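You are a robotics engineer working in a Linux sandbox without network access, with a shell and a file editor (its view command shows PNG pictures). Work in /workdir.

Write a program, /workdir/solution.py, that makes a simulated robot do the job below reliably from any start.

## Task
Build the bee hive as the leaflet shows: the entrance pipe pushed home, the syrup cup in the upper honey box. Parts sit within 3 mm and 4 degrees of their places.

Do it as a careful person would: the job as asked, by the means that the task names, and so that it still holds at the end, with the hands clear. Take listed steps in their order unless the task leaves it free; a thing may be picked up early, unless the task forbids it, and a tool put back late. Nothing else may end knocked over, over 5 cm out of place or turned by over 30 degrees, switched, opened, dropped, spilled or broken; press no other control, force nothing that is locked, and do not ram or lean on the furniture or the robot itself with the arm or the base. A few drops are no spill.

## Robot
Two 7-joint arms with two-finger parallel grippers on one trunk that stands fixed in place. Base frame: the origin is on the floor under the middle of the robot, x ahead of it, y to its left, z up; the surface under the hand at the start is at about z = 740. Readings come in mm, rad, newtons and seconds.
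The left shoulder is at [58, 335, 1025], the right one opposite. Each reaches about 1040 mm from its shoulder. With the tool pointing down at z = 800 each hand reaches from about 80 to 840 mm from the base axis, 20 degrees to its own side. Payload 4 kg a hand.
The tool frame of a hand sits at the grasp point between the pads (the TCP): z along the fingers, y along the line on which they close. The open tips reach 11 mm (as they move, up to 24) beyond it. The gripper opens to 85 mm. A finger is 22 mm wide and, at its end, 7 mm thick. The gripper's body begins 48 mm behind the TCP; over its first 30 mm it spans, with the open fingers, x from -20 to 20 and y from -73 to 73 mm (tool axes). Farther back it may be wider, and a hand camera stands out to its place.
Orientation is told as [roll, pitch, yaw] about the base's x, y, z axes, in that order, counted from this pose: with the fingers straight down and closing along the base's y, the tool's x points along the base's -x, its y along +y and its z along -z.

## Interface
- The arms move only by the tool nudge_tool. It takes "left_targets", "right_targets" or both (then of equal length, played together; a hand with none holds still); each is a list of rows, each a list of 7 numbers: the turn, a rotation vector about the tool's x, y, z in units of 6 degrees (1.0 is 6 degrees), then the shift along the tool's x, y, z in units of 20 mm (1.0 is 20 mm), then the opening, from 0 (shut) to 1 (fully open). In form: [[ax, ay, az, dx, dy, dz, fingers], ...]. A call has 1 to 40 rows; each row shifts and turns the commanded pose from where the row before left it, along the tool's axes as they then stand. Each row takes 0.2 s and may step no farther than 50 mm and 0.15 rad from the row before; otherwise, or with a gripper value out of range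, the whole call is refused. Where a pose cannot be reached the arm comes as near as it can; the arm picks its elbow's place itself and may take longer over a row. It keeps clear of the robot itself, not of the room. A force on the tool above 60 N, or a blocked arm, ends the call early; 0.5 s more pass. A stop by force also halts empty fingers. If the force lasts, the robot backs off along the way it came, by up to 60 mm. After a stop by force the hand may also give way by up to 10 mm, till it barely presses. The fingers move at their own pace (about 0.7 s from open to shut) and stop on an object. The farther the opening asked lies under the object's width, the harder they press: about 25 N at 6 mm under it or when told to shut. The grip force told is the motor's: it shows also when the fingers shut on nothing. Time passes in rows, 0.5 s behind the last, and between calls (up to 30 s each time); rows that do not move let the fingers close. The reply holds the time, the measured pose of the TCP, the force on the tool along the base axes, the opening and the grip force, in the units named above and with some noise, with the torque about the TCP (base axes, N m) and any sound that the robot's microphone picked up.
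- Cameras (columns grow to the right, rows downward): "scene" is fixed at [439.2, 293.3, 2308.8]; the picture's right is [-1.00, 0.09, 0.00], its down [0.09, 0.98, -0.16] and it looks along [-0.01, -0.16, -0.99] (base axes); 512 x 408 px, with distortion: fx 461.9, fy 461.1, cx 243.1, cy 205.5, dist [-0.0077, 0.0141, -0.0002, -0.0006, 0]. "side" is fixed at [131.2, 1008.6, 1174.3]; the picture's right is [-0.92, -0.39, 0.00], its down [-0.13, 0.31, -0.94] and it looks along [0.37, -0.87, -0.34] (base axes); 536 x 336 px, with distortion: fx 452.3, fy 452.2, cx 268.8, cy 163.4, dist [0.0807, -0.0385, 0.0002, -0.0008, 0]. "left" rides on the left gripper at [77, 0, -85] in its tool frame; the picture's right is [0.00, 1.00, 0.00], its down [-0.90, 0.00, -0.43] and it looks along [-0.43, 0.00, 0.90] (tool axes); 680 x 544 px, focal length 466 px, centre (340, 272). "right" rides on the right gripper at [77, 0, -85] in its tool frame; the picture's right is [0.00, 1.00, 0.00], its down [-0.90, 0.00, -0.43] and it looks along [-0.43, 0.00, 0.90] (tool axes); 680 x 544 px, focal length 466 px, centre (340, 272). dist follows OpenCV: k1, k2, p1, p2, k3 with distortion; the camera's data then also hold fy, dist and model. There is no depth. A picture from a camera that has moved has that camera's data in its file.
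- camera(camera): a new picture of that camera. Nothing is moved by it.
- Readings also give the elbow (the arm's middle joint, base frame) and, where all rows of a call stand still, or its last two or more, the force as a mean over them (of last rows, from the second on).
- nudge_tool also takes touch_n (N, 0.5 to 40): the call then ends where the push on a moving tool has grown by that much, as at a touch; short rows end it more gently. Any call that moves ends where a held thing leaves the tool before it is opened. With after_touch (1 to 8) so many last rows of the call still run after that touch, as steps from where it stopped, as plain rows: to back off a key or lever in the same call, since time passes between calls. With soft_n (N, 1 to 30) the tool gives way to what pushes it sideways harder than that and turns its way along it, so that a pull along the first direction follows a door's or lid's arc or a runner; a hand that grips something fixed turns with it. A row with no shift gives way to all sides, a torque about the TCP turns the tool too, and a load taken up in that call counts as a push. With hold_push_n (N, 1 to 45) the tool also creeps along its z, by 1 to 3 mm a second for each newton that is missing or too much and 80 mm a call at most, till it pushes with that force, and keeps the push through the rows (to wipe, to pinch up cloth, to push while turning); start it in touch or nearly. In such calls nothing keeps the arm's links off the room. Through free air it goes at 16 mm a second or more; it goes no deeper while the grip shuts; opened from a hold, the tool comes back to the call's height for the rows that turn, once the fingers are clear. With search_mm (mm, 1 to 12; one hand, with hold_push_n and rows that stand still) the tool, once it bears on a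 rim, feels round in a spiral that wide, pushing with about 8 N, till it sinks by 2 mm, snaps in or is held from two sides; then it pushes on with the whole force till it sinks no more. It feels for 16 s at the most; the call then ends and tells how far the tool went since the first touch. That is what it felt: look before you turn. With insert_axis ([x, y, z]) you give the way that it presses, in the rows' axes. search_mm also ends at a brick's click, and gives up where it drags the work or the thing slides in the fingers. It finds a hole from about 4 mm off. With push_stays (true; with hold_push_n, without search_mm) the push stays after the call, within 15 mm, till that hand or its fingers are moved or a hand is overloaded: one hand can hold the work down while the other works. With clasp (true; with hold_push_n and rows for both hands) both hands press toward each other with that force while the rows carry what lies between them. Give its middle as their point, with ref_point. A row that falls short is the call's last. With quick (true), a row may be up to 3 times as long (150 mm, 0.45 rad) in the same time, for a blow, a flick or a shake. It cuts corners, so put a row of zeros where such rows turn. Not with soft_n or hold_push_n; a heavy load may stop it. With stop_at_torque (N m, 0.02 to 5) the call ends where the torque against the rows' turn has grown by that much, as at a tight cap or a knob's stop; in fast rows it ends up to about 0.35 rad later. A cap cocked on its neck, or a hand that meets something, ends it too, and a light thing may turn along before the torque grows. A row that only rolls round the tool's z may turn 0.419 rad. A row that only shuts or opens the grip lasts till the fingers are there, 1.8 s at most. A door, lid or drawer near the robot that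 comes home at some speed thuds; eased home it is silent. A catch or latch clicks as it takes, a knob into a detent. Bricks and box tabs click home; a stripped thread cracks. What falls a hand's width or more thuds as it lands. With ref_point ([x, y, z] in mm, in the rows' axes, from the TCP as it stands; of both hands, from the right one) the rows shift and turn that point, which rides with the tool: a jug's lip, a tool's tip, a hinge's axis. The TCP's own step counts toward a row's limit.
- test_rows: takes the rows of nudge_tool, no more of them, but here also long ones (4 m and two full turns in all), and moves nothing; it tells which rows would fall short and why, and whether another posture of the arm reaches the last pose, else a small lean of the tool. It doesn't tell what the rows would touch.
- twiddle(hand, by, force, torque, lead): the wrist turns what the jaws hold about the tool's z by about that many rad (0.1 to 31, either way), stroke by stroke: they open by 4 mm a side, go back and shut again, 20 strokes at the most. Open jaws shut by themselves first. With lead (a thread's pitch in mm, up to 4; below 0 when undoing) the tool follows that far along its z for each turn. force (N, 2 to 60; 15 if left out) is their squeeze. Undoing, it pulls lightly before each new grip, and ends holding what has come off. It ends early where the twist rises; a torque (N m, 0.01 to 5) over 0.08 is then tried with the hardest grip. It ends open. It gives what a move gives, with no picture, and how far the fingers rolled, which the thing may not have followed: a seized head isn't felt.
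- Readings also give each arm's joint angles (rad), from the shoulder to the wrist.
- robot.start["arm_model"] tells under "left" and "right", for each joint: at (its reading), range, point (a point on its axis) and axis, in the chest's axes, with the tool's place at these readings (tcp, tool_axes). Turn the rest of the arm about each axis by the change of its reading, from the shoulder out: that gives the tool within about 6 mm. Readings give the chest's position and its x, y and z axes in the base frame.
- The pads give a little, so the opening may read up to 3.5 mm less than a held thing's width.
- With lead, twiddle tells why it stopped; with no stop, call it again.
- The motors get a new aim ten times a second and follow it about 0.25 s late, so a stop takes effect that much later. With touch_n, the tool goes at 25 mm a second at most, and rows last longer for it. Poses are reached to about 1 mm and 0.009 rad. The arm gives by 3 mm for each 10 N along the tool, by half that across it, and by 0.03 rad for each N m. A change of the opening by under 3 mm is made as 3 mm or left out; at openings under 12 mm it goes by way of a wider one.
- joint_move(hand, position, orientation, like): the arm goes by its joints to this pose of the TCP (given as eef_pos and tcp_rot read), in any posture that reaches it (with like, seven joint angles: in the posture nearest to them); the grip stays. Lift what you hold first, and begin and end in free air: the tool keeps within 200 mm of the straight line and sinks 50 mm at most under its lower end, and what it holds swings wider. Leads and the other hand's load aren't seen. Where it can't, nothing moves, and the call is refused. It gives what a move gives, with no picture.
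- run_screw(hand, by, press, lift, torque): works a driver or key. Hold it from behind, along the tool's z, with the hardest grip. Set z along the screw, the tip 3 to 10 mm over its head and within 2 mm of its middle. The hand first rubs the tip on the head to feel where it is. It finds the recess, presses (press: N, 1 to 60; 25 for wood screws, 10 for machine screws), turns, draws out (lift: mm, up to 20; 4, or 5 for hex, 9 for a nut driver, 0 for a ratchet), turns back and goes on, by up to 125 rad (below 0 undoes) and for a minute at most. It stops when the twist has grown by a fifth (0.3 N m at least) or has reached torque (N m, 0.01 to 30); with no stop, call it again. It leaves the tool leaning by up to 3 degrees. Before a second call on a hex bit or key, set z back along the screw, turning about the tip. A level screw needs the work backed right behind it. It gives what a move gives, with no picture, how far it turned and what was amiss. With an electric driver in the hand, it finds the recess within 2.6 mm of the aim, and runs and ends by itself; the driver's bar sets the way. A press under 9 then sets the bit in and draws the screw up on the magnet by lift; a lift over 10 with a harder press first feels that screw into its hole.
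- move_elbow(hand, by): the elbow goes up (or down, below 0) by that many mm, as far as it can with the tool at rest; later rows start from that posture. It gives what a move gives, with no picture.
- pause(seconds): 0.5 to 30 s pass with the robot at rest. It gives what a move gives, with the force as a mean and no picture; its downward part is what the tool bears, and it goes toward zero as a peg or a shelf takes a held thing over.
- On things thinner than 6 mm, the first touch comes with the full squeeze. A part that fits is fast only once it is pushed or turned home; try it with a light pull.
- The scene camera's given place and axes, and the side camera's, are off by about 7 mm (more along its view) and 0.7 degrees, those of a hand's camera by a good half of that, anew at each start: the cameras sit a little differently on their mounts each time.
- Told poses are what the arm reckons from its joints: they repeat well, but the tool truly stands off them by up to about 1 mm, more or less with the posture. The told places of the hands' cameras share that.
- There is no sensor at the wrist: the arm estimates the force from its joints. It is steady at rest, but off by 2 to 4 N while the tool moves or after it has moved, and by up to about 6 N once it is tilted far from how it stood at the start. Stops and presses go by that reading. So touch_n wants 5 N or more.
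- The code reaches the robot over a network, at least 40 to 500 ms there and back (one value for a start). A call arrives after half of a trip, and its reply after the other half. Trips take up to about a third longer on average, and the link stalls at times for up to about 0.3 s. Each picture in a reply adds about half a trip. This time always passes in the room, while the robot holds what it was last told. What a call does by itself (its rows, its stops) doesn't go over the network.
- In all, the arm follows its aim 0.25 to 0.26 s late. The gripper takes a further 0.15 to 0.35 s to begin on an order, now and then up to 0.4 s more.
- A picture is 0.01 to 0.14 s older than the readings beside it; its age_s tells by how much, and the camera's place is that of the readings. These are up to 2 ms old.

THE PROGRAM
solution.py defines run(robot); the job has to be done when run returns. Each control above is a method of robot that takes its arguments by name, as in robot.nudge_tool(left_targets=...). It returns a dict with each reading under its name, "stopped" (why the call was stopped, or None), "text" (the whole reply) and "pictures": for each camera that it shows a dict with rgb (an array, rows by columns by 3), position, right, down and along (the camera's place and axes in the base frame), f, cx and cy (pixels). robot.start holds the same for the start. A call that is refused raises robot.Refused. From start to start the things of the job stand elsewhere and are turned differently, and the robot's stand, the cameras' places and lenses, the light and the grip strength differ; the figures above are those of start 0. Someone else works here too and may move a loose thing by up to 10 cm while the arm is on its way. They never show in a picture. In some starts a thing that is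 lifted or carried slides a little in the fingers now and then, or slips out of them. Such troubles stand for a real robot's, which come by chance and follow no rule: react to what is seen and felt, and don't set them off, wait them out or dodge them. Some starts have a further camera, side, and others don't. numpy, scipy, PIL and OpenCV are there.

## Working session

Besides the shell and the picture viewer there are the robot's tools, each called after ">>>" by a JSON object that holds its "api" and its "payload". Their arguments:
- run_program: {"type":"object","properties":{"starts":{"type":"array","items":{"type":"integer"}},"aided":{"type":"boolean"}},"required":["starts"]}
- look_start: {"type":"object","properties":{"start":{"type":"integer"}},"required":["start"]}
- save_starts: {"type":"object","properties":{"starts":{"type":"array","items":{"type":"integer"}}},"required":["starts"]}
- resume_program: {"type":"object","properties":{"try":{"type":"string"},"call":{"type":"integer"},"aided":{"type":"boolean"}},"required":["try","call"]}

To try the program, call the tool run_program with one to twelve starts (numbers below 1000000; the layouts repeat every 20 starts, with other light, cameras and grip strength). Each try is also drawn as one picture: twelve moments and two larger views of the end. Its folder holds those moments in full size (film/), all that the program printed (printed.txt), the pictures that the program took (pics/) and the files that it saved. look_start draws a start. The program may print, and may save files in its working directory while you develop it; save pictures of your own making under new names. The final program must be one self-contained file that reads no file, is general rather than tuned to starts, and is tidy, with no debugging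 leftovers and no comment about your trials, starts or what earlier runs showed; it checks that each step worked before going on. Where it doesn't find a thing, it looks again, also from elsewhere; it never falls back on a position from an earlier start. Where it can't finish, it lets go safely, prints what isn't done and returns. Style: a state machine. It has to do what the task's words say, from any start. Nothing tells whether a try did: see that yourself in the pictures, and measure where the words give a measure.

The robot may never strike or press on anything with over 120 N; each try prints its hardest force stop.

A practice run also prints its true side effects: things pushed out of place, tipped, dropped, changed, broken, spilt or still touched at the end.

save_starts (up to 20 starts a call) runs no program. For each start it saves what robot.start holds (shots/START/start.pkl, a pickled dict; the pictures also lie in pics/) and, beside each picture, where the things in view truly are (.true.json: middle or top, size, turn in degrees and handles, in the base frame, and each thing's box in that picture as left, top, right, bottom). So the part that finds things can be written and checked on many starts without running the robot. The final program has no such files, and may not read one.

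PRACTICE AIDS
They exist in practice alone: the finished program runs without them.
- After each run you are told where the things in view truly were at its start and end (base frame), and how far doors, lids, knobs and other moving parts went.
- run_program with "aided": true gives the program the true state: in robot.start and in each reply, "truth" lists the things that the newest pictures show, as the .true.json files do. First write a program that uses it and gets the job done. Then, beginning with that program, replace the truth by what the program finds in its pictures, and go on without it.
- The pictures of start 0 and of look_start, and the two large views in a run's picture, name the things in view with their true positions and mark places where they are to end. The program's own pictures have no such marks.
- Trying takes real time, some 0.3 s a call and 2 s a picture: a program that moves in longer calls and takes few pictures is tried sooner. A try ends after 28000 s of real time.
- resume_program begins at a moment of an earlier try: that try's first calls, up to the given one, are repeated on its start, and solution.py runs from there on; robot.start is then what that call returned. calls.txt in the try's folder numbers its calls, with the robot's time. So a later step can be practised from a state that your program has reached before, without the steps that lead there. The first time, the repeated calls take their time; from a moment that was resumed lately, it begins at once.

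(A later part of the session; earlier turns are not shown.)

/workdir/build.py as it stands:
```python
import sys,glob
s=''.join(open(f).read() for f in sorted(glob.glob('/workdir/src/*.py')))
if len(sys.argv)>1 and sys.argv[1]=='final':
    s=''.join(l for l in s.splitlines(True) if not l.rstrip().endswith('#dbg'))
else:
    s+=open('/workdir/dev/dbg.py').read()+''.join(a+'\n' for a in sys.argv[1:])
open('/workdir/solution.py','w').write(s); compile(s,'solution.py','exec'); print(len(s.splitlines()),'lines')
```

```bash
cd /workdir && python3 build.py && wc -l src/*.py && cat src/g_build.py
```

```text
1830 lines
  103 src/a_geom.py
  231 src/b_shapes.py
  189 src/c_fit.py
  212 src/d_find.py
  202 src/e_arm.py
  177 src/f_plan.py
  670 src/g_build.py
 1784 total
# ---------------------------------------------------------------- the job

STEPS = ("floor", "nest", "pipe", "brood", "honey", "honey", "cup", "cover", "roof")
NAMES = {"floor": "hive floor", "nest": "nest box", "pipe": "entrance pipe", "brood": "brood box",
         "honey": "honey box", "cup": "syrup cup", "cover": "inner cover", "roof": "roof"}
STOREY = {"floor": 22.0, "nest": 49.7, "brood": 39.7, "honey": 31.7, "cover": 3.1}
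PIPE_HOME = shift(0, -76.1, 11.5)
PIPE_NECK = shift(0, 10.85, 11.85)          # where the pipe leaves its head
PIPE_DROOP = 4 * DEG                        # the play in the hole lets the head sink by that much
PIPE_FORCES = (9, 9, 9, 25, 45)             # the last push of the pipe in its first and further tries
SETBACKS_PER_STEP = 7

# Views of the left half of the table, mirrored for the right: x and y looked at, heading and lean in degrees.
FIRST_SWEEP = ((560, 520, 90, 10), (560, 300, 90, 10), (560, 80, 90, 10), (760, 100, 0, 30), (760, 440, 0, 30),
               (520, 420, -90, 0), (400, 150, -30, 10))
SECOND_SWEEP = ((380, 560, 60, 10), (640, 680, 45, 25), (900, 520, 10, 35), (880, 240, -10, 35), (660, 240, -45, 15),
                (560, -20, -40, 15), (320, 300, -90, 0), (300, 0, -70, 10))


class Builder:
    """The state machine. Each state is a method that returns the next state, or raises Setback."""

    def __init__(self, robot):
        reading = dict(robot.start)
        self.refused = robot.Refused
        self.arms = [Arm(robot, reading, name) for name in HANDS]
        self.table_z, self.planner = TABLE_Z, None
        self.built, self.loose, self.leaflet = [], [], []
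        self.part = self.plan = None        # the part in work and the plan for it
        self.held = None                    # its pose in the tool frame while it is in the hand
        self.origin = None                  # where it was taken from
        self.final = True                   # whether the plan takes it to the hive or to a stopover
        self.setbacks = self.pushes = 0     # setbacks in this step, and pushes of the pipe so far
        self.pipe_home = False

    def run(self):
        state = self.survey
        while state:
            DBG.state(self, state)  #dbg
            try:
                state = state()
            except (Setback, self.refused) as trouble:
                print(f"Setback: {trouble}")
                self.setbacks += 1
                state = self.recover if self.setbacks <= SETBACKS_PER_STEP else self.give_up

    # ------------------------------------------------------------ states

    def survey(self):
        """Finds all parts and the leaflet, and calibrates the hand cameras on them."""
        for arm in self.arms:
            arm.unwind()
        views = self.sweep(FIRST_SWEEP)
        parts = recognise(views, STEPS, self.table_z)
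        if len(parts) < len(STEPS):
            views += self.sweep(SECOND_SWEEP)
            parts = recognise(views, STEPS, self.table_z)
        if not any(part.kind == "floor" for part in parts):
            raise Setback("the hive floor is not to be seen")
        for _ in range(2):
            mounts, self.table_z = calibrate(parts, views, self.table_z)
        for arm, mount in zip(self.arms, mounts):
            arm.mount = mount
        for part in parts:
            part.place[2, 3] = self.table_z
        self.built = [part for part in parts if part.kind == "floor"]
        self.loose = [part for part in parts if part.kind != "floor"]
        self.leaflet = find_leaflet(views, self.table_z)
        self.planner = Planner(self.arms, self.table_z, np.vstack([carry(p.place, p.shape.skin) for p in parts]))
        return self.choose

    def choose(self):
        """Picks the next part of the leaflet and a plan for it."""
        if not self.to_do():
            return self.finish
        kind = self.to_do()[0]
        for part in [part for part in self.loose if not part.sure]:
            self.sight(self.nearest_arm(part.middle()), part, needed=part is self.part)
        if self.part is None:
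            if sum(part.kind == kind for part in self.loose) < self.to_do().count(kind):
                self.loose += recognise(self.sweep(FIRST_SWEEP + SECOND_SWEEP), [kind], self.table_z, self.things())
            choices = [part for part in self.loose if part.kind == kind]
            if not choices:
                raise Setback(f"no {NAMES[kind]} is to be seen")
            self.part = min(choices, key=lambda part: norm(part.middle() - self.built[0].middle()))
        self.make_plan()
        return self.inspect

    def inspect(self):
        """Measures the hive and the part with the hand that is to do the work."""
        plan, before = self.plan, (self.carrier().place, self.part.place)
        self.send_to_rest(self.planner.other(plan.arm))
        if not self.in_entrance():
            if self.final:
                self.sight(plan.arm, self.carrier(), plan.seat @ plan.grip)
            self.sight(plan.arm, self.part, self.part.place @ plan.take)
        changes = map(step_between, before, (self.carrier().place, self.part.place))
        if any(norm(step[:3]) > 12 or norm(step[3:]) > 0.15 for step in changes) \
                or not all(part.sure for part in self.loose):
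            return self.choose
        plan.arm.straighten()
        self.make_plan(plan.arm)
        return self.pick if self.plan.arm is plan.arm else self.inspect

    def pick(self):
        """Takes the part, and looks whether it hangs in the hand as it should."""
        arm, part = self.plan.arm, self.part
        self.take_hold(arm, part, self.plan.take)
        self.origin = part.place
        along_pads = step_between(part.place @ self.plan.take, arm.tool()) * (1, 0, 1, 0, 1, 0)
        self.held = inverse(nudged(self.plan.grip, along_pads))
        if self.final and self.in_entrance():
            return self.brace
        arm.go(raised(arm.aim, 20), pitch=7.0)
        arm.go(raised(arm.aim, 30), pitch=15.0)
        self.examine(arm)
        pads = carry(inverse(self.held), finger_reach(arm.gap()) * Z)
        if GRIPS[part.kind].top - pads[2] < 7:
            raise Setback(f"the {NAMES[part.kind]} has slid too far in the fingers")
        return self.bring

    def bring(self):
        """Carries the part to just over its place, and checks both."""
        arm = self.plan.arm
        self.travel(arm, self.tool_for(raised(self.entry(), HOVER)))
        if self.final and self.part.kind == "pipe":
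            return self.brace
        with contextlib.suppress(*[] if self.final else [Setback]):
            self.examine(arm, self.final)
        return self.set_down if self.final else self.put_down

    def put_down(self):
        """Lowers the part until it rests on the table."""
        arm = self.plan.arm
        self.check_grip(arm)
        arm.creep(*self.tools_over(self.seat(), 25, 10, -3), touch=10)
        if self.height_left() > 20:
            raise Setback(f"the {NAMES[self.part.kind]} meets something on its way down")
        return self.release

    def set_down(self):
        """Lowers the part until it bears on its seat, over the pegs or into the ring."""
        arm, stacked = self.plan.arm, self.part.kind != "cup"
        for attempt in range(3):
            if attempt:
                arm.go(self.tool_for(raised(self.seat(), HOVER)), pitch=10.0)
                self.examine(arm, True)
            heights = (32, 23, 18, 7) if stacked else (25, 15, 10)
            stopped = arm.creep(*self.tools_over(self.seat(), *heights))
            DBG.aligned(self)  #dbg
            if not stopped and self.height_left() < heights[-1] + 2:
                seat = shift(*self.toward_axis()) @ self.seat() if stacked else self.seat()
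                if stacked:
                    arm.creep(*self.tools_over(seat, 4, 1.5))
                arm.creep(*self.tools_over(seat, -4), touch=20 if stacked else 10, learn=False)
            self.check_grip(arm)
            if attempt and 2.5 < self.height_left() < 16:
                arm.play([arm.aim], hold_push_n=10, search_mm=3, insert_axis=(-Z @ arm.aim[:3, :3]).tolist())
            DBG.log("left", round(self.height_left(), 1), "F", arm.force().round(0), "aside", self.toward_axis().round(1))  #dbg
            if self.height_left() < 2.5:
                return self.release
        raise Setback(f"the {NAMES[self.part.kind]} does not go down onto its place")

    def brace(self):
        """Holds the nest box down by a wall with the other hand, so that the hive cannot slide."""
        if self.plan.hold is not None:
            holder = self.planner.other(self.plan.arm)
            self.take_hold(holder, self.carrier(), self.plan.hold)
            holder.move(raised(holder.aim, -2))
        return self.push_home

    def push_home(self):
        """Slides the pipe into the entrance, feeling round for the hole where its tip meets the wall."""
        arm = self.plan.arm
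        if not self.in_entrance():
            self.examine(arm, True)
            if arm.creep(*self.tools_over(self.entry(), 12, 0)):
                raise Setback("the way before the entrance is blocked")
            self.examine(arm, True)
            DBG.spoil(self)  #dbg
        measured = self.held
        for x, z in ((0, 0), (0, 3), (0, -3), (3, 0), (-3, 0), (2, 5), (-2, -5)):
            if not self.in_entrance():
                self.held = measured @ shift(x=x, z=z)
                arm.creep(*self.tools_over(self.entry(), 0, 0))
                DBG.aligned(self)  #dbg
            if self.slide_in(arm):
                self.pushes += 1
                self.let_go(self.planner.other(arm))
                arm.move(shift(*1.5 * self.seat()[:3, 1]) @ arm.aim)
                return self.release
            arm.go(self.tool_for(self.entry()), pitch=4.0)
        self.held = measured
        raise Setback("the pipe does not enter its hole")

    def release(self):
        """Takes the load off the hand, opens it and draws it off upward."""
        arm = self.plan.arm
        self.part.place = self.seat() if self.final else self.on_table(arm.tool() @ self.held)
        if not self.in_entrance():
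            arm.move(nudged(arm.tool(), arm.bias))
        self.let_go(arm)
        if self.final:
            return self.verify_pipe if self.part.kind == "pipe" else self.verify
        self.part.sure = False
        return self.choose

    def verify(self):
        """Looks whether the part sits where the leaflet shows it."""
        arm, part, cup = self.plan.arm, self.part, self.part.kind == "cup"
        limits = (2.5, 2.5, 3, 0.07, 0.07, np.inf) if cup else (4.5, 4.5, 3, 0.04, 0.04, 0.05)
        for attempt in range(2):
            view = self.look_at(arm, part, self.seat() @ self.plan.grip, 170 if cup else 250, again=attempt > 0)
            if cup:
                self.refine(view, self.carrier())
            fit = self.fit(view, part, self.seat(), np.array([3, 3, 1.5 if cup else 3, 0.03, 0.03, 0.04]),
                           level_search(5, 2 * DEG))
            miss = step_between(self.seat(), fit.place)
            DBG.log("verify", DBG.fmt(miss), round(fit.presence, 2), fit.count, DBG.true(part.kind, fit.place))  #dbg
            if fit.presence > 0.5 and (np.abs(miss) < limits).all():
                break
        else:
            raise Setback(f"the {NAMES[part.kind]} does not sit right")
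        self.refine(view, part)
        part.place = levelled(part.place)
        print(f"The {NAMES[part.kind]} is in place.")
        self.note_built()
        if cup or "pipe" in self.to_do():
            return self.choose
        self.part = next(part for part in self.built if part.kind == "pipe")
        self.built.remove(self.part)
        self.loose.append(self.part)
        self.part.place = self.seats()[0]
        return self.verify_pipe

    def verify_pipe(self):
        """Gauges the pipe in the entrance, and has it pushed again unless it is home and square."""
        first, nest = self.carrier().kind == "nest", self.built[1]
        arm = self.plan.arm if first else self.nearest_arm(carry(nest.place, -300 * Y))
        for attempt in range(2 if first else 1):
            view = self.look_at(arm, self.part, distance=170, again=attempt > 0)
            located = self.refine(view, nest)
            fit, miss = self.gauge_pipe(view)
            DBG.log("verify", DBG.fmt(miss), round(fit.presence, 2), fit.count, DBG.true("pipe", fit.place))  #dbg
            if located and fit.presence > 0.5 and fit.count > 50:
                out, roll = -miss[1], abs(miss[4])
                self.pipe_home = out < 2.6 and roll < 4 * DEG
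                good = self.pipe_home and not (first and (out > 1.9 or roll > 2 * DEG) and self.pushes < 3)
                self.part.place = self.seats()[0] @ shift(y=-out)
                if not good and self.pushes < len(PIPE_FORCES):
                    with contextlib.suppress(Setback):
                        self.make_plan()
                        return self.inspect
                break
        else:
            if first:
                self.part.place = self.on_table(self.entry())
                raise Setback("the entrance pipe is not to be seen in its hole")
        if first and self.pipe_home:
            print("The entrance pipe is home.")
        self.note_built()
        return self.choose

    def recover(self):
        """Frees the hands, setting down what is still held, and starts the step anew."""
        if self.planner is None:
            return self.survey
        if self.plan:
            arm = self.plan.arm
            self.planner.failed.append((arm, self.plan.take))
            self.let_go(self.planner.other(arm))
            if self.held is not None and self.gripping(arm, self.part) and not self.in_entrance():
                return self.put_aside
            if self.held is not None and not self.in_entrance():
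                self.part.place = self.on_table(arm.tool() @ self.held)
            self.let_go(arm)
        if self.part and self.in_entrance():
            if self.setbacks < 3:
                return self.verify_pipe
            self.note_built()
        elif self.part:
            self.part.sure = False
        return self.choose

    def put_aside(self):
        """Carries the part in the hand to a free place on the table."""
        arm, others, kind = self.plan.arm, self.bodies(self.part), self.part.kind
        self.final, below = False, self.on_table(arm.tool() @ self.held)
        if self.planner.vacant(kind, below, others, 3.0) or norm(below - self.origin) < 5:
            self.plan = self.plan._replace(seat=below)
            return self.put_down
        spots = itertools.islice(self.planner.free_places(kind, others, self.origin[:2, 3]), 6)
        costs = [(self.planner.effort(arm, spot @ self.plan.grip) + norm(spot - self.origin) / 300
< truncated lines 304-414 >
...  DBG.log("plan", kind, plan.arm.name, round(plan.cost, 2), self.final, np.round(split(plan.take)[1] / DEG), plan.hold is not None)  #dbg
            if plan.arm is not arm or planner.confirmed(plan, self.part.place, self.entry()):
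                break
            planner.failed += [(plan.arm, plan.take)] * 4

    # ------------------------------------------------------------ looking

    def sweep(self, spots):
        """Pictures of the whole table from high up."""
        views = []
        for arm in self.arms:
            self.send_to_rest(self.arms[arm is self.arms[0]])
            arm.set_fingers(OPEN)
            own = []
            for x, y, heading, lean in spots:
                goal = viewing_pose((x, arm.side * y, self.table_z + 20), 440, arm.side * heading * DEG, lean * DEG)
                self.travel(arm, goal)
                own.append(arm.look())
                DBG.save(own[-1], "sweep")  #dbg
            if arm.table_tint is None:
                arm.table_tint = np.median([view.table_tint for view in own], axis=0)
            for view in own:
                view.table_tint = arm.table_tint
            self.send_to_rest(arm)
            views += own
        return views

    def look_at(self, arm, part, like=None, distance=250, again=False):
        """A picture of the part from a clear, easy pose; again asks for another side than the last time."""
        other, like = self.planner.other(arm), arm.aim if like is None else like
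        target, others = part.middle() + HEIGHT[part.kind] / 2 * Z, self.bodies(part)
        options, outline = [], carry(part.place, part.shape.skin[::6]) + Z
        from_front = part is self.part and self.in_entrance()
        for k, lean, more in itertools.product(range(16), np.arange(0, 51, 10) * DEG, (0, 70, 140)):
            tool = viewing_pose(target, distance + more, split(like)[0] + k * np.pi / 8, lean)
            turned = angle_between(tool, like)
            frontal = unit(target - carry(tool, CAMERA_AT)) @ part.place[:3, 1]
            options.append((2 * self.planner.effort(arm, tool, 0) + 0.4 * abs(turned - 1.2 * again) + lean ** 2
                            + more / 100 + 4 * from_front * max(0, 0.55 - frontal), tool))
        limit, best = np.inf, None
        for cost, tool in sorted(options, key=lambda option: option[0]):
            if cost >= limit:
                break
            cost += 3 * hidden(outline, carry(tool, CAMERA_AT), others).mean()
            if cost < limit and clear(carry(tool, hand_skin(OPEN)), self.bodies(), 22.0) \
                    and arm.distance(tool, other, other.rest) > 25:
                limit, best = cost, tool
        if best is None:
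            raise Setback(f"the {arm.name} hand cannot get a view of the {NAMES[part.kind]}")
        self.send_to_rest(other)
        self.travel(arm, best, OPEN)
        view = arm.look()
        DBG.save(view, "at_" + part.kind)  #dbg
        return view

    def fit(self, view, part, start, spread, search):
        others = self.bodies(part)
        if self.held is not None and part is not self.part:
            others.append((self.part.shape, self.plan.arm.tool() @ self.held))
        search = search[:2] if part.kind == "cup" and self.held is None else search
        return rate(view, part.kind, fit_shape(view, part.shape, start, spread, search, others), others)

    def move_to(self, part, place):
        """Notes a part's new pose; the hive moves as one."""
        change = levelled(place) @ inverse(part.place)
        for member in self.built if part in self.built else ():
            member.place = levelled(change @ member.place)
        if part not in self.built:
            part.place, part.sure = place, True

    def gauge_pipe(self, view):
        """Fits the pipe in the entrance; returns the fit and its step from home, taken at the pipe's neck."""
        home, axes = self.seats()[0] @ PIPE_NECK, steps_about(PIPE_NECK)
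        spread = np.array([1, 3, 0.6, 0.02, 0.1, 0.03])[:, None] * axes
        starts = [home @ shift(y=-out) @ turn(PIPE_DROOP * X) @ turn(roll * Y) @ inverse(PIPE_NECK)
                  for out in (2, 10, 18) for roll in (0, -0.2, 0.2)]
        fit = max((self.fit(view, self.part, start, spread, np.array([[2], [5], [0.1]]) * axes[[0, 1, 4]])
                   for start in starts), key=lambda fit: fit.presence)
        return fit, step_between(home, fit.place @ PIPE_NECK)

    def refine(self, view, part, reach=10.0, least=60):
        """Fits a part near where it is believed to be; returns whether it is there."""
        small = part.kind in ("cup", "pipe")
        if part is self.part and self.in_entrance():
            fit, miss = self.gauge_pipe(view)
            fit.place = self.seats()[0] @ shift(*miss[:2])
        else:
            spread = np.array([5, 5, 0.4 if small else 1.5, 0.003, 0.003, 0.1])
            turn_range = reach * (1.2 if small else 0.4) * DEG
            fit = self.fit(view, part, part.place, spread, level_search(reach, turn_range))
            if fit.presence < 0.65:
                wider = self.fit(view, part, part.place, spread, level_search(reach + 15, turn_range))
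                fit = wider if wider.presence > fit.presence + 0.1 else fit
        DBG.fitted(self, part, fit)  #dbg
        if fit.presence < 0.5 or fit.count < (least / 2 if small else least):
            return False
        self.move_to(part, fit.place)
        return True

    def sight(self, arm, part, like=None, needed=True):
        """Measures a part from close by, searching for it if it is not where it was."""
        for attempt in range(4):
            view = self.look_at(arm, part, like, again=attempt == 2)
            if self.refine(view, part):
                if part in self.loose:
                    others = self.bodies(part)
                    part.place = max(twins(part.kind, part.place), key=lambda twin: peg_evidence(
                        view, part.shape, twin, others) + 1.5 * (angle_between(twin, part.place) < 0.1))
                return self.glance(view, part)
            if not self.search(part, [view]) and attempt:
                wide = [self.look_at(arm, part, distance=420, again=k > 0) for k in range(2)]
                if not self.search(part, wide) and not self.search(part, self.sweep(FIRST_SWEEP + SECOND_SWEEP)):
                    break
            if self.planner.effort(arm, tool_pose(part.middle() + 150 * Z, 0, 0.5)) > 3:
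                arm = self.nearest_arm(part.middle())
        part.sure = True
        if needed:
            raise Setback(f"the {NAMES[part.kind]} is not to be found")

    def search(self, part, views):
        """Looks through the pictures for a part that was moved or dropped; returns whether it is there."""
        together = self.built if part in self.built else [part]
        known = [thing for thing in self.built + self.loose if thing not in together and thing.sure]
        found = recognise(views, [part.kind], part.place[2, 3] if part in self.built else self.table_z, known)
        DBG.log("search", part.kind, [(f.place[:3, 3].round(), round(f.worth, 2)) for f in found])  #dbg
        if found:
            self.move_to(part, found[0].place)
        return bool(found)

    def glance(self, view, sighted):
        """Notes which other loose parts in the picture are no longer where they were."""
        for part in self.loose:
            if part is not sighted and share_shown(view, part.kind, part.place, self.bodies(part)) > 0.75:
                fit = self.fit(view, part, part.place, FLAT_SPREAD, level_search(10, 4 * DEG))
                part.sure = fit.presence > 0.42
                if not part.sure: DBG.log("unsure", part.kind, round(fit.support, 2), round(fit.quality, 2))  #dbg

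    def examine(self, arm, with_hive=False):
        """Measures how the part hangs in the hand, and checks that the hive is still below it."""
        self.check_grip(arm)
        other = self.planner.other(arm)
        view, part = arm.look([other.fingers()]), self.part
        DBG.save(view, "held_" + part.kind)  #dbg
        start = arm.tool() @ self.held
        axes = steps_about(inverse(start) @ tool_pose(carry(arm.tool(), 15 * Z), split(arm.tool())[0]))
        twist = 0.1 * (part.kind == "cover")        # it can turn about its round knob
        sunk, slid = (0.3, 0.3, 4, 0.006, 0.05, 0.006 + twist), (4, 1, 5, 0.03, 0.06, 0.03 + twist)
        trials = ((sunk, (1, 1, 4, 0, 0.04, 0), [0]), (sunk, (1, 0, 4, 0, 0.12, twist), [0, 6, 12, 18]),
                  (slid, (3, 3, 4, 0, 0, 0.03), [0]), (slid, (10, 0, 6, 0, 0.2, 2 * twist), [0, 8, 16]))
        best, found = None, -1
        for spread, ranges, depths in trials:
            if found < 0.62:
                spread, search = np.array([spread, ranges])[..., None] * axes
                fit = max((self.fit(view, part, raised(start, -depth), spread, search[search.any(1)])
                           for depth in depths), key=lambda fit: fit.support)
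                if max(fit.support, fit.tag_support[PLAIN]) > found + 0.1:
                    best, found = fit, max(fit.support, fit.tag_support[PLAIN])
        DBG.inhand(self, best)  #dbg
        if found < 0.42:
            raise Setback(f"the {NAMES[part.kind]} does not hang in the hand as it should")
        self.held = inverse(arm.tool()) @ best.place
        if with_hive:
            carrier = self.carrier()
            fit = self.fit(view, carrier, carrier.place, np.array([2, 2, 1, 0.003, 0.003, 0.02]),
                           level_search(3, 0.02))
            DBG.fitted(self, carrier, fit)  #dbg
            if fit.count > 25 and fit.support < 0.3:
                raise Setback("the hive is not where it was")
            if part.kind in ("cup", "pipe") and fit.support > 0.55 and fit.count > 90:
                self.move_to(carrier, fit.place)

    # ------------------------------------------------------------ moving

    def travel(self, arm, goal, opening=None):
        """Goes to the goal over everything on the table, with the fingers at the opening from half way up."""
        carrying = self.held is not None and arm is self.plan.arm
        if not carrying:
            arm.straighten()
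        skin = hand_skin(max(arm.gap(), opening or 0))
        if carrying:
            skin = np.vstack([skin, carry(self.held, self.part.shape.skin)])
        lowest = self.table_z + (80 if self.planner else 285)
        other, route, room = self.arms[arm is self.arms[0]], None, -np.inf
        detours = [[shift(*offset) @ end] for offset in 140 * circle(Z, 1, 8)[0] + 70 * Z for end in (goal, arm.aim)]
        for detour in [[]] + detours:
            if room < 30 and all(arm.strain(corner) < 1 for corner in detour):
                poses = arm.route([arm.aim, *detour, goal], skin, self.bodies(), lowest)
                rooms = np.sort([arm.distance(tool, other, other.tool()) for tool in poses])
                if rooms[:3].mean() > room + 2:
                    route, room = poses, rooms[:3].mean()
                    if detour: DBG.log("detour", round(room))  #dbg
        if opening is not None and opening != arm.opening:
            if route[0][2, 3] > arm.aim[2, 3] + 1:
                arm.go(route[0])
            arm.opening = float(opening)
        arm.go(*route, pitch=25.0 if carrying else 40.0)

    def send_to_rest(self, arm):
        if norm(step_between(arm.aim, arm.rest)) > 6:
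            try:
                self.travel(arm, arm.rest)
            except Setback:
                arm.unwind()

    def gripping(self, arm, part):
        return arm.opening < GRIPS[part.kind].width and abs(arm.gap() - GRIPS[part.kind].width) < 5

    def check_grip(self, arm):
        if not self.gripping(arm, self.part):
            raise Setback(f"the {NAMES[self.part.kind]} has left the hand")

    def take_hold(self, arm, part, grip):
        """Comes down on the part, after a last look from just above it, and closes the fingers."""
        self.travel(arm, raised(part.place @ grip, HOVER), opening_for(part.kind))
        view = arm.look([self.planner.other(arm).fingers()])
        DBG.save(view, "over_" + part.kind)  #dbg
        if not self.refine(view, part, 4.0, 40):
            raise Setback(f"the {NAMES[part.kind]} is not where it was")
        goal = part.place @ grip
        if arm.creep(raised(goal, 28), raised(goal, 12), goal) and (arm.tool() - goal)[2, 3] > 3:
            raise Setback(f"the fingers met something on their way to the {NAMES[part.kind]}")
        arm.set_fingers(max(0, GRIPS[part.kind].width - 12))
        arm.play([arm.aim])
        DBG.log("gap", arm.gap(), "F", arm.force().round(0), DBG.fmt(step_between(part.place @ grip, arm.tool())))  #dbg
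        if not self.gripping(arm, part):
            raise Setback(f"the fingers did not close on the {NAMES[part.kind]}")

    def let_go(self, arm):
        """Opens a hand that is low or shut, and lifts it clear."""
        if self.held is not None and arm is self.plan.arm:
            self.held, opening = None, opening_for(self.part.kind)
        elif arm.opening < GRIPS["nest"].width:
            opening = opening_for("nest")
            arm.move(arm.tool())
        else:
            return
        arm.set_fingers(opening)
        arm.go(raised(arm.aim, 30), pitch=8.0)

    def slide_in(self, arm):
        """Pushes the pipe along its hole in small steps, and eases off again; returns whether it is inside."""
        holder, seat = self.planner.other(arm), self.seat()
        anchor, axis, free_force = inverse(holder.tool()) @ seat, seat[:3, 1], arm.force()
        along = np.concatenate([axis @ arm.aim[:3, :3], np.zeros(3)])
        last_force = PIPE_FORCES[min(self.pushes, len(PIPE_FORCES) - 1)]
        goal = arm.tool() if self.in_entrance() else self.tool_for(self.entry())
        for _ in range(25):
            goal = shift(*3 * axis) @ goal
            stopped = arm.move(nudged(goal, arm.bias), pitch=1.5)
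            self.check_grip(arm)
            home = seat if self.plan.hold is None else holder.tool() @ anchor
            out, push = -step_between(home, arm.tool() @ self.held)[1], (free_force - arm.force()) @ axis
            miss = step_between(arm.tool(), goal)
            if out > 25:
                arm.bias = arm.bias + 0.6 * (miss - (miss @ along) * along)
            DBG.log(f"<{out:.1f} {push:.0f}N {DBG.fmt(step_between(home, arm.tool() @ self.held)[[0, 2]])}>", end="")  #dbg
            limit = 7 if out > 18 else 40 if out > 4 else last_force
            if stopped or push > limit or out < -3 or norm((home - seat)[:3, 3]) > 3 + limit / 3:
                break
        arm.bias = arm.bias - (arm.bias @ along) * along
        arm.move(nudged(arm.tool(), arm.bias), pitch=2.0)
        self.move_to(self.built[1], (seat if self.plan.hold is None else holder.tool() @ anchor) @ inverse(PIPE_HOME))
        return out < 18


def run(robot):
    Builder(robot).run()
```

```bash
cd /workdir && sed -n 300,418p src/g_build.py
```

```text
    def give_up(self):
        """Lowers what is held until it rests, lets go, and tells what is not done."""
        print("Not done: " + ", ".join(NAMES[kind] for kind in self.to_do()) + ".")
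        for arm in self.arms:
            with contextlib.suppress(Setback, self.refused):
                if self.held is not None and arm is self.plan.arm and not self.in_entrance():
                    self.travel(arm, self.tool_for(raised(self.origin, HOVER)))
            with contextlib.suppress(Setback, self.refused):
                if self.held is not None and arm is self.plan.arm and not self.in_entrance():
                    arm.creep(raised(arm.aim, self.table_z - (arm.aim @ self.held)[2, 3]), touch=10)
                self.let_go(arm)
                self.send_to_rest(arm)
        return None

    def finish(self):
        for arm in self.arms:
            self.send_to_rest(arm)
        print("The hive is built." if self.pipe_home else "Not done: the entrance pipe is not quite home.")
        return None

    # ------------------------------------------------------------ what is where

    def things(self):
        return self.built + self.loose + self.leaflet

    def to_do(self):
        steps = list(STEPS)
        for part in self.built:
            steps.remove(part.kind)
        return steps

    def note_built(self):
        self.loose.remove(self.part)
        self.built.append(self.part)
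        self.part, self.setbacks, self.planner.failed = None, 0, []
        DBG.errors(self)  #dbg

    def bodies(self, without=None):
        in_hand = self.part if self.held is not None else None
        return bodies_of(thing for thing in self.things() if thing is not without and thing is not in_hand)

    def carrier(self):
        """The top storey of the hive so far."""
        return next(part for part in reversed(self.built) if part.kind not in ("cup", "pipe"))

    def toward_axis(self):
        """A small level shift that spends the pegs' play on bringing the hive back over the floor's middle."""
        way = 1.5 * (self.built[0].place - self.carrier().place)[:2, 3]
        return way * 1.8 / max(norm(way), 1.8)

    def seats(self):
        carrier, kind = self.carrier(), self.part.kind
        if kind == "pipe":
            return [self.built[1].place @ PIPE_HOME]
        count = {"cup": 16, "roof": 2}.get(kind, 1)
        height = PLATE if kind == "cup" else STOREY[carrier.kind]
        return [carrier.place @ upright(0, 0, height, 2 * np.pi * k / count) for k in range(count)]

    def seat(self):
        """Where the plan takes the part, by the newest measure of the hive."""
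        if not self.final:
            return self.plan.seat
        return min(self.seats(), key=lambda seat: angle_between(seat, self.plan.seat))

    def entry(self):
        return self.seat() @ shift(y=-PIPE_RUN) if self.final and self.part.kind == "pipe" else self.seat()

    def in_entrance(self):
        if self.part.kind != "pipe":
            return False
        place = self.part.place if self.held is None else self.plan.arm.tool() @ self.held
        x, y, z = step_between(self.seats()[0], place)[:3]
        return abs(x) < 4 and abs(z) < 5 and -19 < y < 5

    def on_table(self, place):
        return upright(*place[:2, 3], self.table_z, yaw_of(place))

    def tool_for(self, place):
        return place @ inverse(self.held)

    def tools_over(self, place, *heights):
        return [self.tool_for(raised(place, height)) for height in heights]

    def height_left(self):
        return (self.plan.arm.tool() @ self.held)[2, 3] - self.seat()[2, 3]

    def nearest_arm(self, point):
        return min(self.arms, key=lambda arm: norm(arm.shoulder - point))

    def make_plan(self, arm=None):
        """Plans the part's way to the hive, by a stopover where no single grip serves well."""
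        kind, others, planner = self.part.kind, self.bodies(self.part), self.planner
        task = (kind, self.part.place, self.seats(), others, self.built[1].place if kind == "pipe" else None)
        firm = PIPE_FORCES[min(self.pushes, len(PIPE_FORCES) - 1)] > PIPE_FORCES[0] and self.carrier().kind == "nest"
        for _ in range(6):
            if self.in_entrance():
                plan = direct = planner.push(self.seats()[0], others, task[-1], firm, arm)
            else:
                plan = direct = planner.plan(*task, favourite=arm)
                if plan is None or plan.cost > 3:
                    plan = planner.stopover(*task, limit=plan.cost - 1 if plan else np.inf, favourite=arm) or plan
            if plan is None:
                raise Setback(f"no grip reaches the {NAMES[kind]} and its place")
            self.plan, self.final = plan, plan is direct
            DBG.log("plan", kind, plan.arm.name, round(plan.cost, 2), self.final, np.round(split(plan.take)[1] / DEG), plan.hold is not None)  #dbg
            if plan.arm is not arm or planner.confirmed(plan, self.part.place, self.entry()):
                break
            planner.failed += [(plan.arm, plan.take)] * 4

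    # ------------------------------------------------------------ looking

    def sweep(self, spots):
        """Pictures of the whole table from high up."""
        views = []
        for arm in self.arms:
            self.send_to_rest(self.arms[arm is self.arms[0]])
            arm.set_fingers(OPEN)
            own = []
            for x, y, heading, lean in spots:
```

```bash
cd /workdir && cat src/f_plan.py src/e_arm.py
```

```text
# ---------------------------------------------------------------- choosing grips

# For each kind: the width between the pads, and the heights on the part between which the fingers may hold it.
Handle = collections.namedtuple("Handle", "width lowest top")
GRIPS = {"nest": Handle(18.1, 25.0, 49.2), "brood": Handle(18.1, 16.0, 39.0), "honey": Handle(18.1, 8.5, 31.1),
         "cup": Handle(34.0, 9.0, 23.8), "cover": Handle(21.4, 5.0, 20.0), "roof": Handle(18.1, 48.5, 63.6),
         "pipe": Handle(24.0, 3.0, 23.7)}
PIPE_RUN = 33.0             # from where the pipe hangs before the hole to where it is home
HOVER = 45.0
Plan = collections.namedtuple("Plan", "cost arm take grip seat hold")


def opening_for(kind):
    return GRIPS[kind].width + 16


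@functools.lru_cache(maxsize=None)
def grips(kind):
    """The ways to hold a part: the tool's pose in the part's frame when taking it and once held, and a cost.

    The two differ where the hand leans sideways to reach farther: the part then swings into line with the pads.
    """
    width, lowest, top = GRIPS[kind]
    if kind in BOXES:
        spots = [(carry(turn(k * QUARTER * Z), WALL * Y)[:2], (k + flip) * QUARTER, cost)
                 for k, cost in enumerate((0, 0.15, 0.35, 0.15)) for flip in (0, 2)]
    elif kind == "roof":
        spots = [((0, 0), QUARTER, 0), ((0, 0), -QUARTER, 0)]
    elif kind == "pipe":
        spots = [((0, y), side * QUARTER, 0.15 * (1 + side) + cost) for side in (-1, 1) for y, cost in ((-6.5, 0), (-11, 1))]
    else:
        spots = [((0, 0), heading, 0) for heading in np.arange(16) * np.pi / 8]
    result = []
    for (spot, heading, cost), lean in itertools.product(spots, np.arange(-40 if kind == "pipe" else -20, 41, 10) * DEG):
        middle = (lowest + top) / 2
        to_tip = (middle - lowest - 11 * abs(np.sin(lean))) / np.cos(lean)
        grip = tool_pose((*spot, middle), heading, lean) @ shift(z=to_tip - finger_reach(width))
        pads = shift(z=finger_reach(width) - to_tip)
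        for swing in np.array((0, -5, 5, -10, 10) if kind in ("roof", "pipe") else (0,)) * DEG:
            take = grip @ pads @ turn(swing * X) @ inverse(pads)
            result.append((take, grip, cost + 2.0 * lean ** 2 + 7.0 * abs(swing)))
    return result


def clear(points, bodies, margin):
    return (points[:, 2] > surface(points, bodies, margin) + min(margin, 4) / 2).all()


def crowding(kind, place, grip, others, table_z, beside=()):
    """The cost of taking or leaving a part there from above: nothing with room to spare, endless with none.

    The fingers are meant to come close to the part itself and to the bodies beside.
    """
    points = carry(place @ grip, hand_skin(opening_for(kind)))
    if points[:, 2].min() < table_z + 1.0 or not clear(points, [(SHAPES[kind], place), *beside], 1.5):
        return np.inf
    if not clear(points, [body for body in others if body[0] is SHAPES["leaflet"]], 12.0):
        return np.inf
    return next((cost for margin, cost in ((14.0, 0.0), (7.0, 0.3), (3.0, 1.0)) if clear(points, others, margin)),
                np.inf)


class Planner:
    """Chooses the hand and the grip that can both take a part and set it down."""

    def __init__(self, arms, table_z, tops):
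        self.arms, self.table_z, self.failed = arms, table_z, []
        self.table = ConvexHull(tops[:, :2]).equations

    def other(self, arm):
        return self.arms[arm is self.arms[0]]

    def effort(self, arm, tool, lift=70):
        strain = max(arm.strain(tool), arm.strain(raised(tool, lift)) if lift else 0)
        return strain ** 2 + max(0, -arm.side * tool[1, 3] / 400) ** 2 if strain < 1 else np.inf

    def dislike(self, arm, take, favourite):
        """The extra cost of a grip that has failed before, and of a change of hands."""
        return 0.4 * sum(arm is a and take is t for a, t in self.failed) + 0.5 * (favourite not in (None, arm))

    def passable(self, arm, kind, grip, start, end, others):
        skin = np.vstack([hand_skin(GRIPS[kind].width), carry(inverse(grip), SHAPES[kind].skin)])
        route, other = arm.route([start, end], skin, others, self.table_z + 80), self.other(arm)
        return all(arm.strain(tool) < 1.15 and arm.distance(tool, other, other.rest) > 15 for tool in route)

    def holds(self, arm, tools, nest, others):
        """The cheapest (cost, grip) by which the other hand can hold the nest box while this one takes the poses."""
        holder, best = self.other(arm), (np.inf, None)
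        for _, grip, cost in grips("nest"):
            tool = nest @ grip
            cost = cost / 4 + self.effort(holder, tool) / 2
            if cost < best[0]:
                room = min(holder.distance(tool, arm, pose_) for pose_ in tools)
                cost += max(0, 1 - room / 60) if room > 12 else np.inf
            if cost < best[0]:
                best = min(best, (cost + crowding("nest", nest, grip, others, self.table_z), grip), key=lambda b: b[0])
        return best

    def plan(self, kind, place, seats, others, nest=None, limit=np.inf, favourite=None):
        """The cheapest plan to bring a part to one of the seats, or None. With nest, it slides into that box."""
        options, best = [], None
        apart = [body for body in others if body[1] is not nest]
        beside = [body for body in others if body[1] is nest]
        for arm, (take, grip, cost) in itertools.product(self.arms, grips(kind)):
            cost += self.effort(arm, place @ take) + self.dislike(arm, take, favourite)
            if cost < limit:
                options += [(cost + self.effort(arm, seat @ grip), arm, take, grip, seat) for seat in seats]
        for cost, arm, take, grip, seat in sorted(options, key=lambda option: option[0]):
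            if cost >= limit:
                break
            entry, hold = seat if nest is None else seat @ shift(y=-PIPE_RUN), None
            cost += crowding(kind, place, take, apart, self.table_z, beside)
            if cost < limit:
                cost += max(crowding(kind, end, grip, apart, self.table_z, beside) for end in (seat, entry))
            if cost < limit and nest is not None:
                if not clear(carry(entry, SHAPES[kind].skin), apart, 2.0):
                    continue
                extra, hold = self.holds(arm, [seat @ grip, raised(entry @ grip, 100)], nest, apart)
                cost += min(extra, 6.0)
            if cost < limit and self.passable(arm, kind, grip, place @ take, entry @ grip, others):
                limit, best = cost, Plan(cost, arm, take, grip, seat, hold)
        return best

    def push(self, seat, others, nest, firm, favourite=None):
        """The cheapest plan to push the pipe on in its hole, or None; for a firm push the box is held."""
        apart, plans = [body for body in others if body[1] is not nest], []
        for arm, (take, grip, cost) in itertools.product(self.arms, grips("pipe")):
            cost += self.effort(arm, seat @ grip) + self.dislike(arm, take, favourite)
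            if np.isfinite(cost) and angle_between(take, grip) < DEG:
                cost += crowding("pipe", seat, grip, apart, self.table_z, [(SHAPES["nest"], nest)])
                extra, hold = self.holds(arm, [seat @ grip], nest, apart) if firm and np.isfinite(cost) else (0, None)
                plans.append(Plan(cost + min(extra, 6.0), arm, take, grip, seat, hold))
        return min((plan for plan in plans if np.isfinite(plan.cost)), key=lambda plan: plan.cost, default=None)

    def confirmed(self, plan, place, entry):
        """Whether the robot agrees that the hand reaches all along the plan."""
        arm, take, end = plan.arm, place @ plan.take, entry @ plan.grip
        corners = [arm.aim, raised(take, HOVER), take, raised(take, HOVER), raised(end, HOVER), end]
        poses = [arm.aim]
        for start, goal in zip(corners, corners[1:]):
            poses += arm.way(start, goal, 100.0)[::-4][::-1]
        reply = arm.robot.test_rows(**{arm.name + "_targets": arm.rows(poses[1:41])})
        if "fall short" in reply["text"]: DBG.log(reply["text"][:300])  #dbg
        return "fall short" not in reply["text"]

    def vacant(self, kind, place, others, margin):
        """Whether a part can stand there: on the table, with that much room round it."""
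        corners = SHAPES[kind].skin[:, :2]
        points = carry(place, grid(*np.linspace(corners.min(0), corners.max(0), 9).T, [0]))
        on_table = (points[:, :2] @ self.table[:, :2].T + self.table[:, 2] < 0).all()
        return on_table and np.isinf(surface(points, others, margin)).all()

    def free_places(self, kind, others, toward):
        """Poses on the table with room all round, spot by spot, the nearest to a point first."""
        spots, used = grid(np.arange(240, 840, 30), np.arange(-540, 541, 30), [self.table_z]), []
        for spot in sorted(spots, key=lambda spot: norm(spot[:2] - toward)):
            if all(norm(spot - other) > 70 for other in used):
                places = [upright(*spot, yaw) for yaw in np.arange(8) * np.pi / 4]
                places = [place for place in places if self.vacant(kind, place, others, 25.0)]
                if places:
                    used.append(spot)
                    yield places

    def stopover(self, kind, place, seats, others, nest=None, limit=np.inf, favourite=None):
        """The cheapest plan to set the part down where a second grip can take it on to its seat, or None."""
        best = None
        for places in itertools.islice(self.free_places(kind, others, (440, seats[0][1, 3] / 2)), 8):
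            for spot in places[:1 if kind == "cup" else None]:
                onward = self.plan(kind, spot, seats, others, nest, limit)
                first = onward and self.plan(kind, place, places if kind == "cup" else [spot], others, None,
                                             limit - onward.cost, favourite)
                if first:
                    limit = first.cost + onward.cost
                    best = first._replace(cost=limit)
        return best


# ---------------------------------------------------------------- arms

DOWN = turn(np.pi * Y)
OPEN = 85.0
UPPER_ARM, FOREARM, WRIST_TO_TCP = 420.8, 314.3, 309.5
CAMERA_AT, SIGHT = np.array([77.0, 0, -85.0]), np.array([-np.sin(16 * DEG), 0, np.cos(16 * DEG)])


class Setback(Exception):
    """A step did not go as planned."""


def tool_pose(position, heading, lean=0.0):
    """A tool that points down with its camera toward heading, its wrist leaning away from the camera."""
    return upright(*position, heading + np.pi) @ turn(lean * Y) @ DOWN


def viewing_pose(target, distance, heading, lean):
    """A tool pose that has the target in the part of the picture that the fingers leave free."""
    return tool_pose(target, heading, lean) @ shift(*-(CAMERA_AT + distance * SIGHT))


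def raised(matrix, height):
    return shift(z=height) @ matrix


def split(tool):
    """The tool's orientation as the camera's heading and a swing out of the vertical."""
    level = tool @ inverse(DOWN)
    heading = yaw_of(level) + np.pi
    return heading, Rotation.from_matrix((turn((np.pi - heading) * Z) @ level)[:3, :3]).as_rotvec()


def between(start, end, pitch=40.0, long_way=False):
    """Tool poses from start (left out) to end, along a straight line."""
    (heading, swing), (end_heading, end_swing) = split(start), split(end)
    roll = wrap(end_heading - heading)
    roll -= 2 * np.pi * np.sign(roll) * long_way
    first, last = start[:3, 3], end[:3, 3]
    count = int(np.ceil(max(norm(last - first) / pitch, (abs(roll) + norm(end_swing - swing)) / 0.13, 1)))
    return [upright(*(first + k * (last - first)), heading + k * roll + np.pi)
            @ turn(swing + k * (end_swing - swing)) @ DOWN for k in np.arange(1, count + 1) / count]


def hand_skin(opening):
    return np.vstack([finger_shape(round(opening)).skin, WRIST.skin])


class Arm:
    """One arm with its gripper and hand camera. aim is the pose that it was last told to take."""

    def __init__(self, robot, reading, name):
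        self.robot, self.reading, self.name, self.side = robot, reading, name, 1 if name == "left" else -1
        chest = pose(reading["chest position"], np.array(reading["chest axes"]).T)
        self.shoulder = carry(chest, reading["arm_model"][name]["point"][1])
        self.aim, self.opening, self.bias = self.tool(), OPEN, np.zeros(6)
        self.mount, self.table_tint = np.zeros(6), None
        self.rest = tool_pose((330, self.side * 430, TABLE_Z + 350), self.side * 20 * DEG)

    def call(self, control, **arguments):
        reply = getattr(self.robot, control)(**arguments)
        self.reading.update(reply)
        DBG.reply(self, control, reply)  #dbg
        return reply

    def tool(self):
        rotation = Rotation.from_euler("xyz", self.reading[self.name + "_tcp_rot"]).as_matrix()
        return pose(self.reading[self.name + "_eef_pos"], rotation) @ DOWN

    def gap(self):
        return float(self.reading[self.name + "_finger_gap"])

    def force(self):
        return np.array(self.reading[self.name + "_force"], float)

    def fingers(self):
        return finger_shape(int(np.clip(round(self.gap()), 0, OPEN))), self.tool()

    def look(self, hiders=()):
        picture = self.call("camera", camera=self.name)["pictures"][self.name]
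        return View(picture, self.name, self.mount, [self.fingers(), *hiders], self.table_tint)

    def posture(self, tool):
        """The elbow, the wrist, the wrist's bend and its roll with the elbow up and a little outward."""
        wrist = tool[:3, 3] - WRIST_TO_TCP * tool[:3, 2]
        span, along = norm(wrist - self.shoulder), unit(wrist - self.shoulder)
        up = unit(Z - along[2] * along)
        out = 0.96 * up + 0.28 * self.side * unit(np.array([-along[1], along[0], 0]))
        ahead = np.clip((UPPER_ARM ** 2 - FOREARM ** 2 + span ** 2) / (2 * span), -UPPER_ARM, UPPER_ARM)
        elbow = self.shoulder + ahead * along + np.sqrt(UPPER_ARM ** 2 - ahead ** 2) * out
        forearm = unit(wrist - elbow) @ tool[:3, :3]
        return elbow, wrist, np.arccos(forearm[2]), np.arctan2(forearm[1], forearm[0])

    def strain(self, tool):
        """How near the pose brings the arm to its limits: 0 is easy, over 1 is out of reach."""
        _, wrist, bend, roll = self.posture(tool)
        span = norm(wrist - self.shoulder)
        return max(0, (span - 640) / 80, (360 - span) / 80, (bend - 1.7) / 0.25, (0.55 - bend) / 0.3,
                   (abs(roll) - 2.2) / 0.6)

    def balls(self, tool):
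        """Middles and radii of balls that cover the hand and the forearm."""
        elbow, wrist, _, _ = self.posture(tool)
        hand = carry(tool, [(0, 0, 0), (0, 35, -50), (0, -35, -50), (70, 0, -95)])
        links = np.vstack([np.linspace(carry(tool, -95 * Z), wrist, 6), np.linspace(wrist, elbow, 7)])
        return np.vstack([hand, links]), np.array([32, 40, 40, 42] + [50] * len(links))

    def distance(self, tool, other, other_tool):
        """The room between this arm and the other one."""
        (mine, my_radii), (theirs, their_radii) = self.balls(tool), other.balls(other_tool)
        return (np.linalg.norm(mine[:, None] - theirs, axis=-1) - my_radii[:, None] - their_radii).min()

    def way(self, start, end, pitch=40.0):
        """Poses from start to end, rolling the way round that keeps the wrist off its stop."""
        poses = between(start, end, pitch)
        if len(poses) > 3 and np.abs(np.unwrap([self.posture(tool)[3] for tool in [start] + poses])).max() > np.pi:
            return between(start, end, pitch, long_way=True)
        return poses

    def route(self, corners, skin, bodies, lowest):
        """Poses that go up, along the corners and down, keeping the skin (tool frame) over bodies and lowest."""
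        poses, heights = corners[:1], []
        for start, end in zip(corners, corners[1:]):
            poses += self.way(start, end, 25.0)
        for tool in poses:
            points = carry(tool, skin)
            needed = np.maximum(surface(points, bodies, 18.0) + 20, lowest)
            heights.append(tool[2, 3] + max(0, (needed - points[:, 2]).max()))
        inner = np.array(heights)
        inner[1:-1] = ndimage.maximum_filter1d(inner, 3)[1:-1]
        steps = np.abs(np.arange(len(poses))[:, None] - np.arange(len(poses)))
        heights = np.maximum((inner - 25.0 * steps).max(1), np.minimum(np.maximum.accumulate(inner),
                                                                       np.maximum.accumulate(inner[::-1])[::-1]))
        return [raised(tool, height - tool[2, 3]) for tool, height in zip(poses, heights)] + corners[-1:]

    def rows(self, poses):
        return [[*map(float, step[3:] / (6 * DEG)), *map(float, step[:3] / 20), self.opening / OPEN]
                for step in map(step_between, [self.aim] + poses[:-1], poses)]

    def play(self, poses, **options):
        """Runs through the poses and comes to rest; returns why the arm stopped early, or None."""
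        poses = poses + poses[-1:]
        for first in range(0, len(poses), 40):
            batch = poses[first:first + 40]
            stopped = self.call("nudge_tool", **{self.name + "_targets": self.rows(batch)}, **options)["stopped"]
            self.aim = self.tool() if stopped or "hold_push_n" in options else batch[-1]
            if stopped:
                return stopped
        return None

    def move(self, *waypoints, pitch=40.0, **options):
        poses = [self.aim]
        for waypoint in waypoints:
            if norm(step_between(poses[-1], waypoint)) > 1e-3:
                poses += between(poses[-1], waypoint, pitch)
        return self.play(poses[1:] or poses, **options)

    def go(self, *waypoints, pitch=40.0):
        """Moves through free air and makes sure that the hand arrived."""
        for points in (waypoints, waypoints[-1:]):
            stopped = self.move(*points, pitch=pitch)
            if stopped:
                raise Setback(f"the {self.name} hand was stopped: {stopped}")
            self.bias, miss = np.zeros(6), step_between(self.tool(), self.aim)
            if norm(miss[:3]) < 5 and norm(miss[3:]) < 0.03:
                return
            self.aim = self.tool()
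        DBG.log(self.reading["text"].split("elbow")[1 + (self.side < 0)][:300], self.reading[self.name + "_joint angles"])  #dbg
        raise Setback(f"the {self.name} hand falls short of its place")

    def creep(self, *goals, touch=12, learn=True):
        """Moves slowly from goal to goal, learning how far the arm stands off its aim; returns whether it touched."""
        for goal in goals:
            if self.move(nudged(goal, self.bias), pitch=4.0, touch_n=touch):
                return True
            if learn:
                self.bias = self.bias + 0.7 * step_between(self.tool(), goal)
        return False

    def set_fingers(self, opening):
        if opening != self.opening:
            self.opening = float(opening)
            self.play([self.aim])

    def straighten(self):
        """Unwinds the arm if its shoulder has swung over backward, where the first joint soon meets its stop."""
        first, second = self.reading[self.name + "_joint angles"][:2]
        if second < -0.5 or abs(first) > 2:
            DBG.log("straighten", self.name, first, second)  #dbg
            self.unwind()

    def unwind(self):
        """Rises and goes to the place of rest by the joints, into the posture with the elbow up."""
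        self.move(raised(self.aim, max(0, self.rest[2, 3] - self.aim[2, 3])))
        _, wrist, bend, roll = self.posture(self.rest)
        bearing = np.arctan2(*(wrist - self.shoulder)[1::-1])
        angles = Rotation.from_matrix((self.rest @ inverse(DOWN))[:3, :3]).as_euler("xyz")
        self.call("joint_move", hand=self.name, position=self.rest[:3, 3].tolist(), orientation=angles.tolist(),
                  like=[float(q) for q in (-self.side * bearing - 0.2, 0.3, -0.3, 1.6, 0.1, bend, -self.side * roll)])
        self.aim = self.tool()
```

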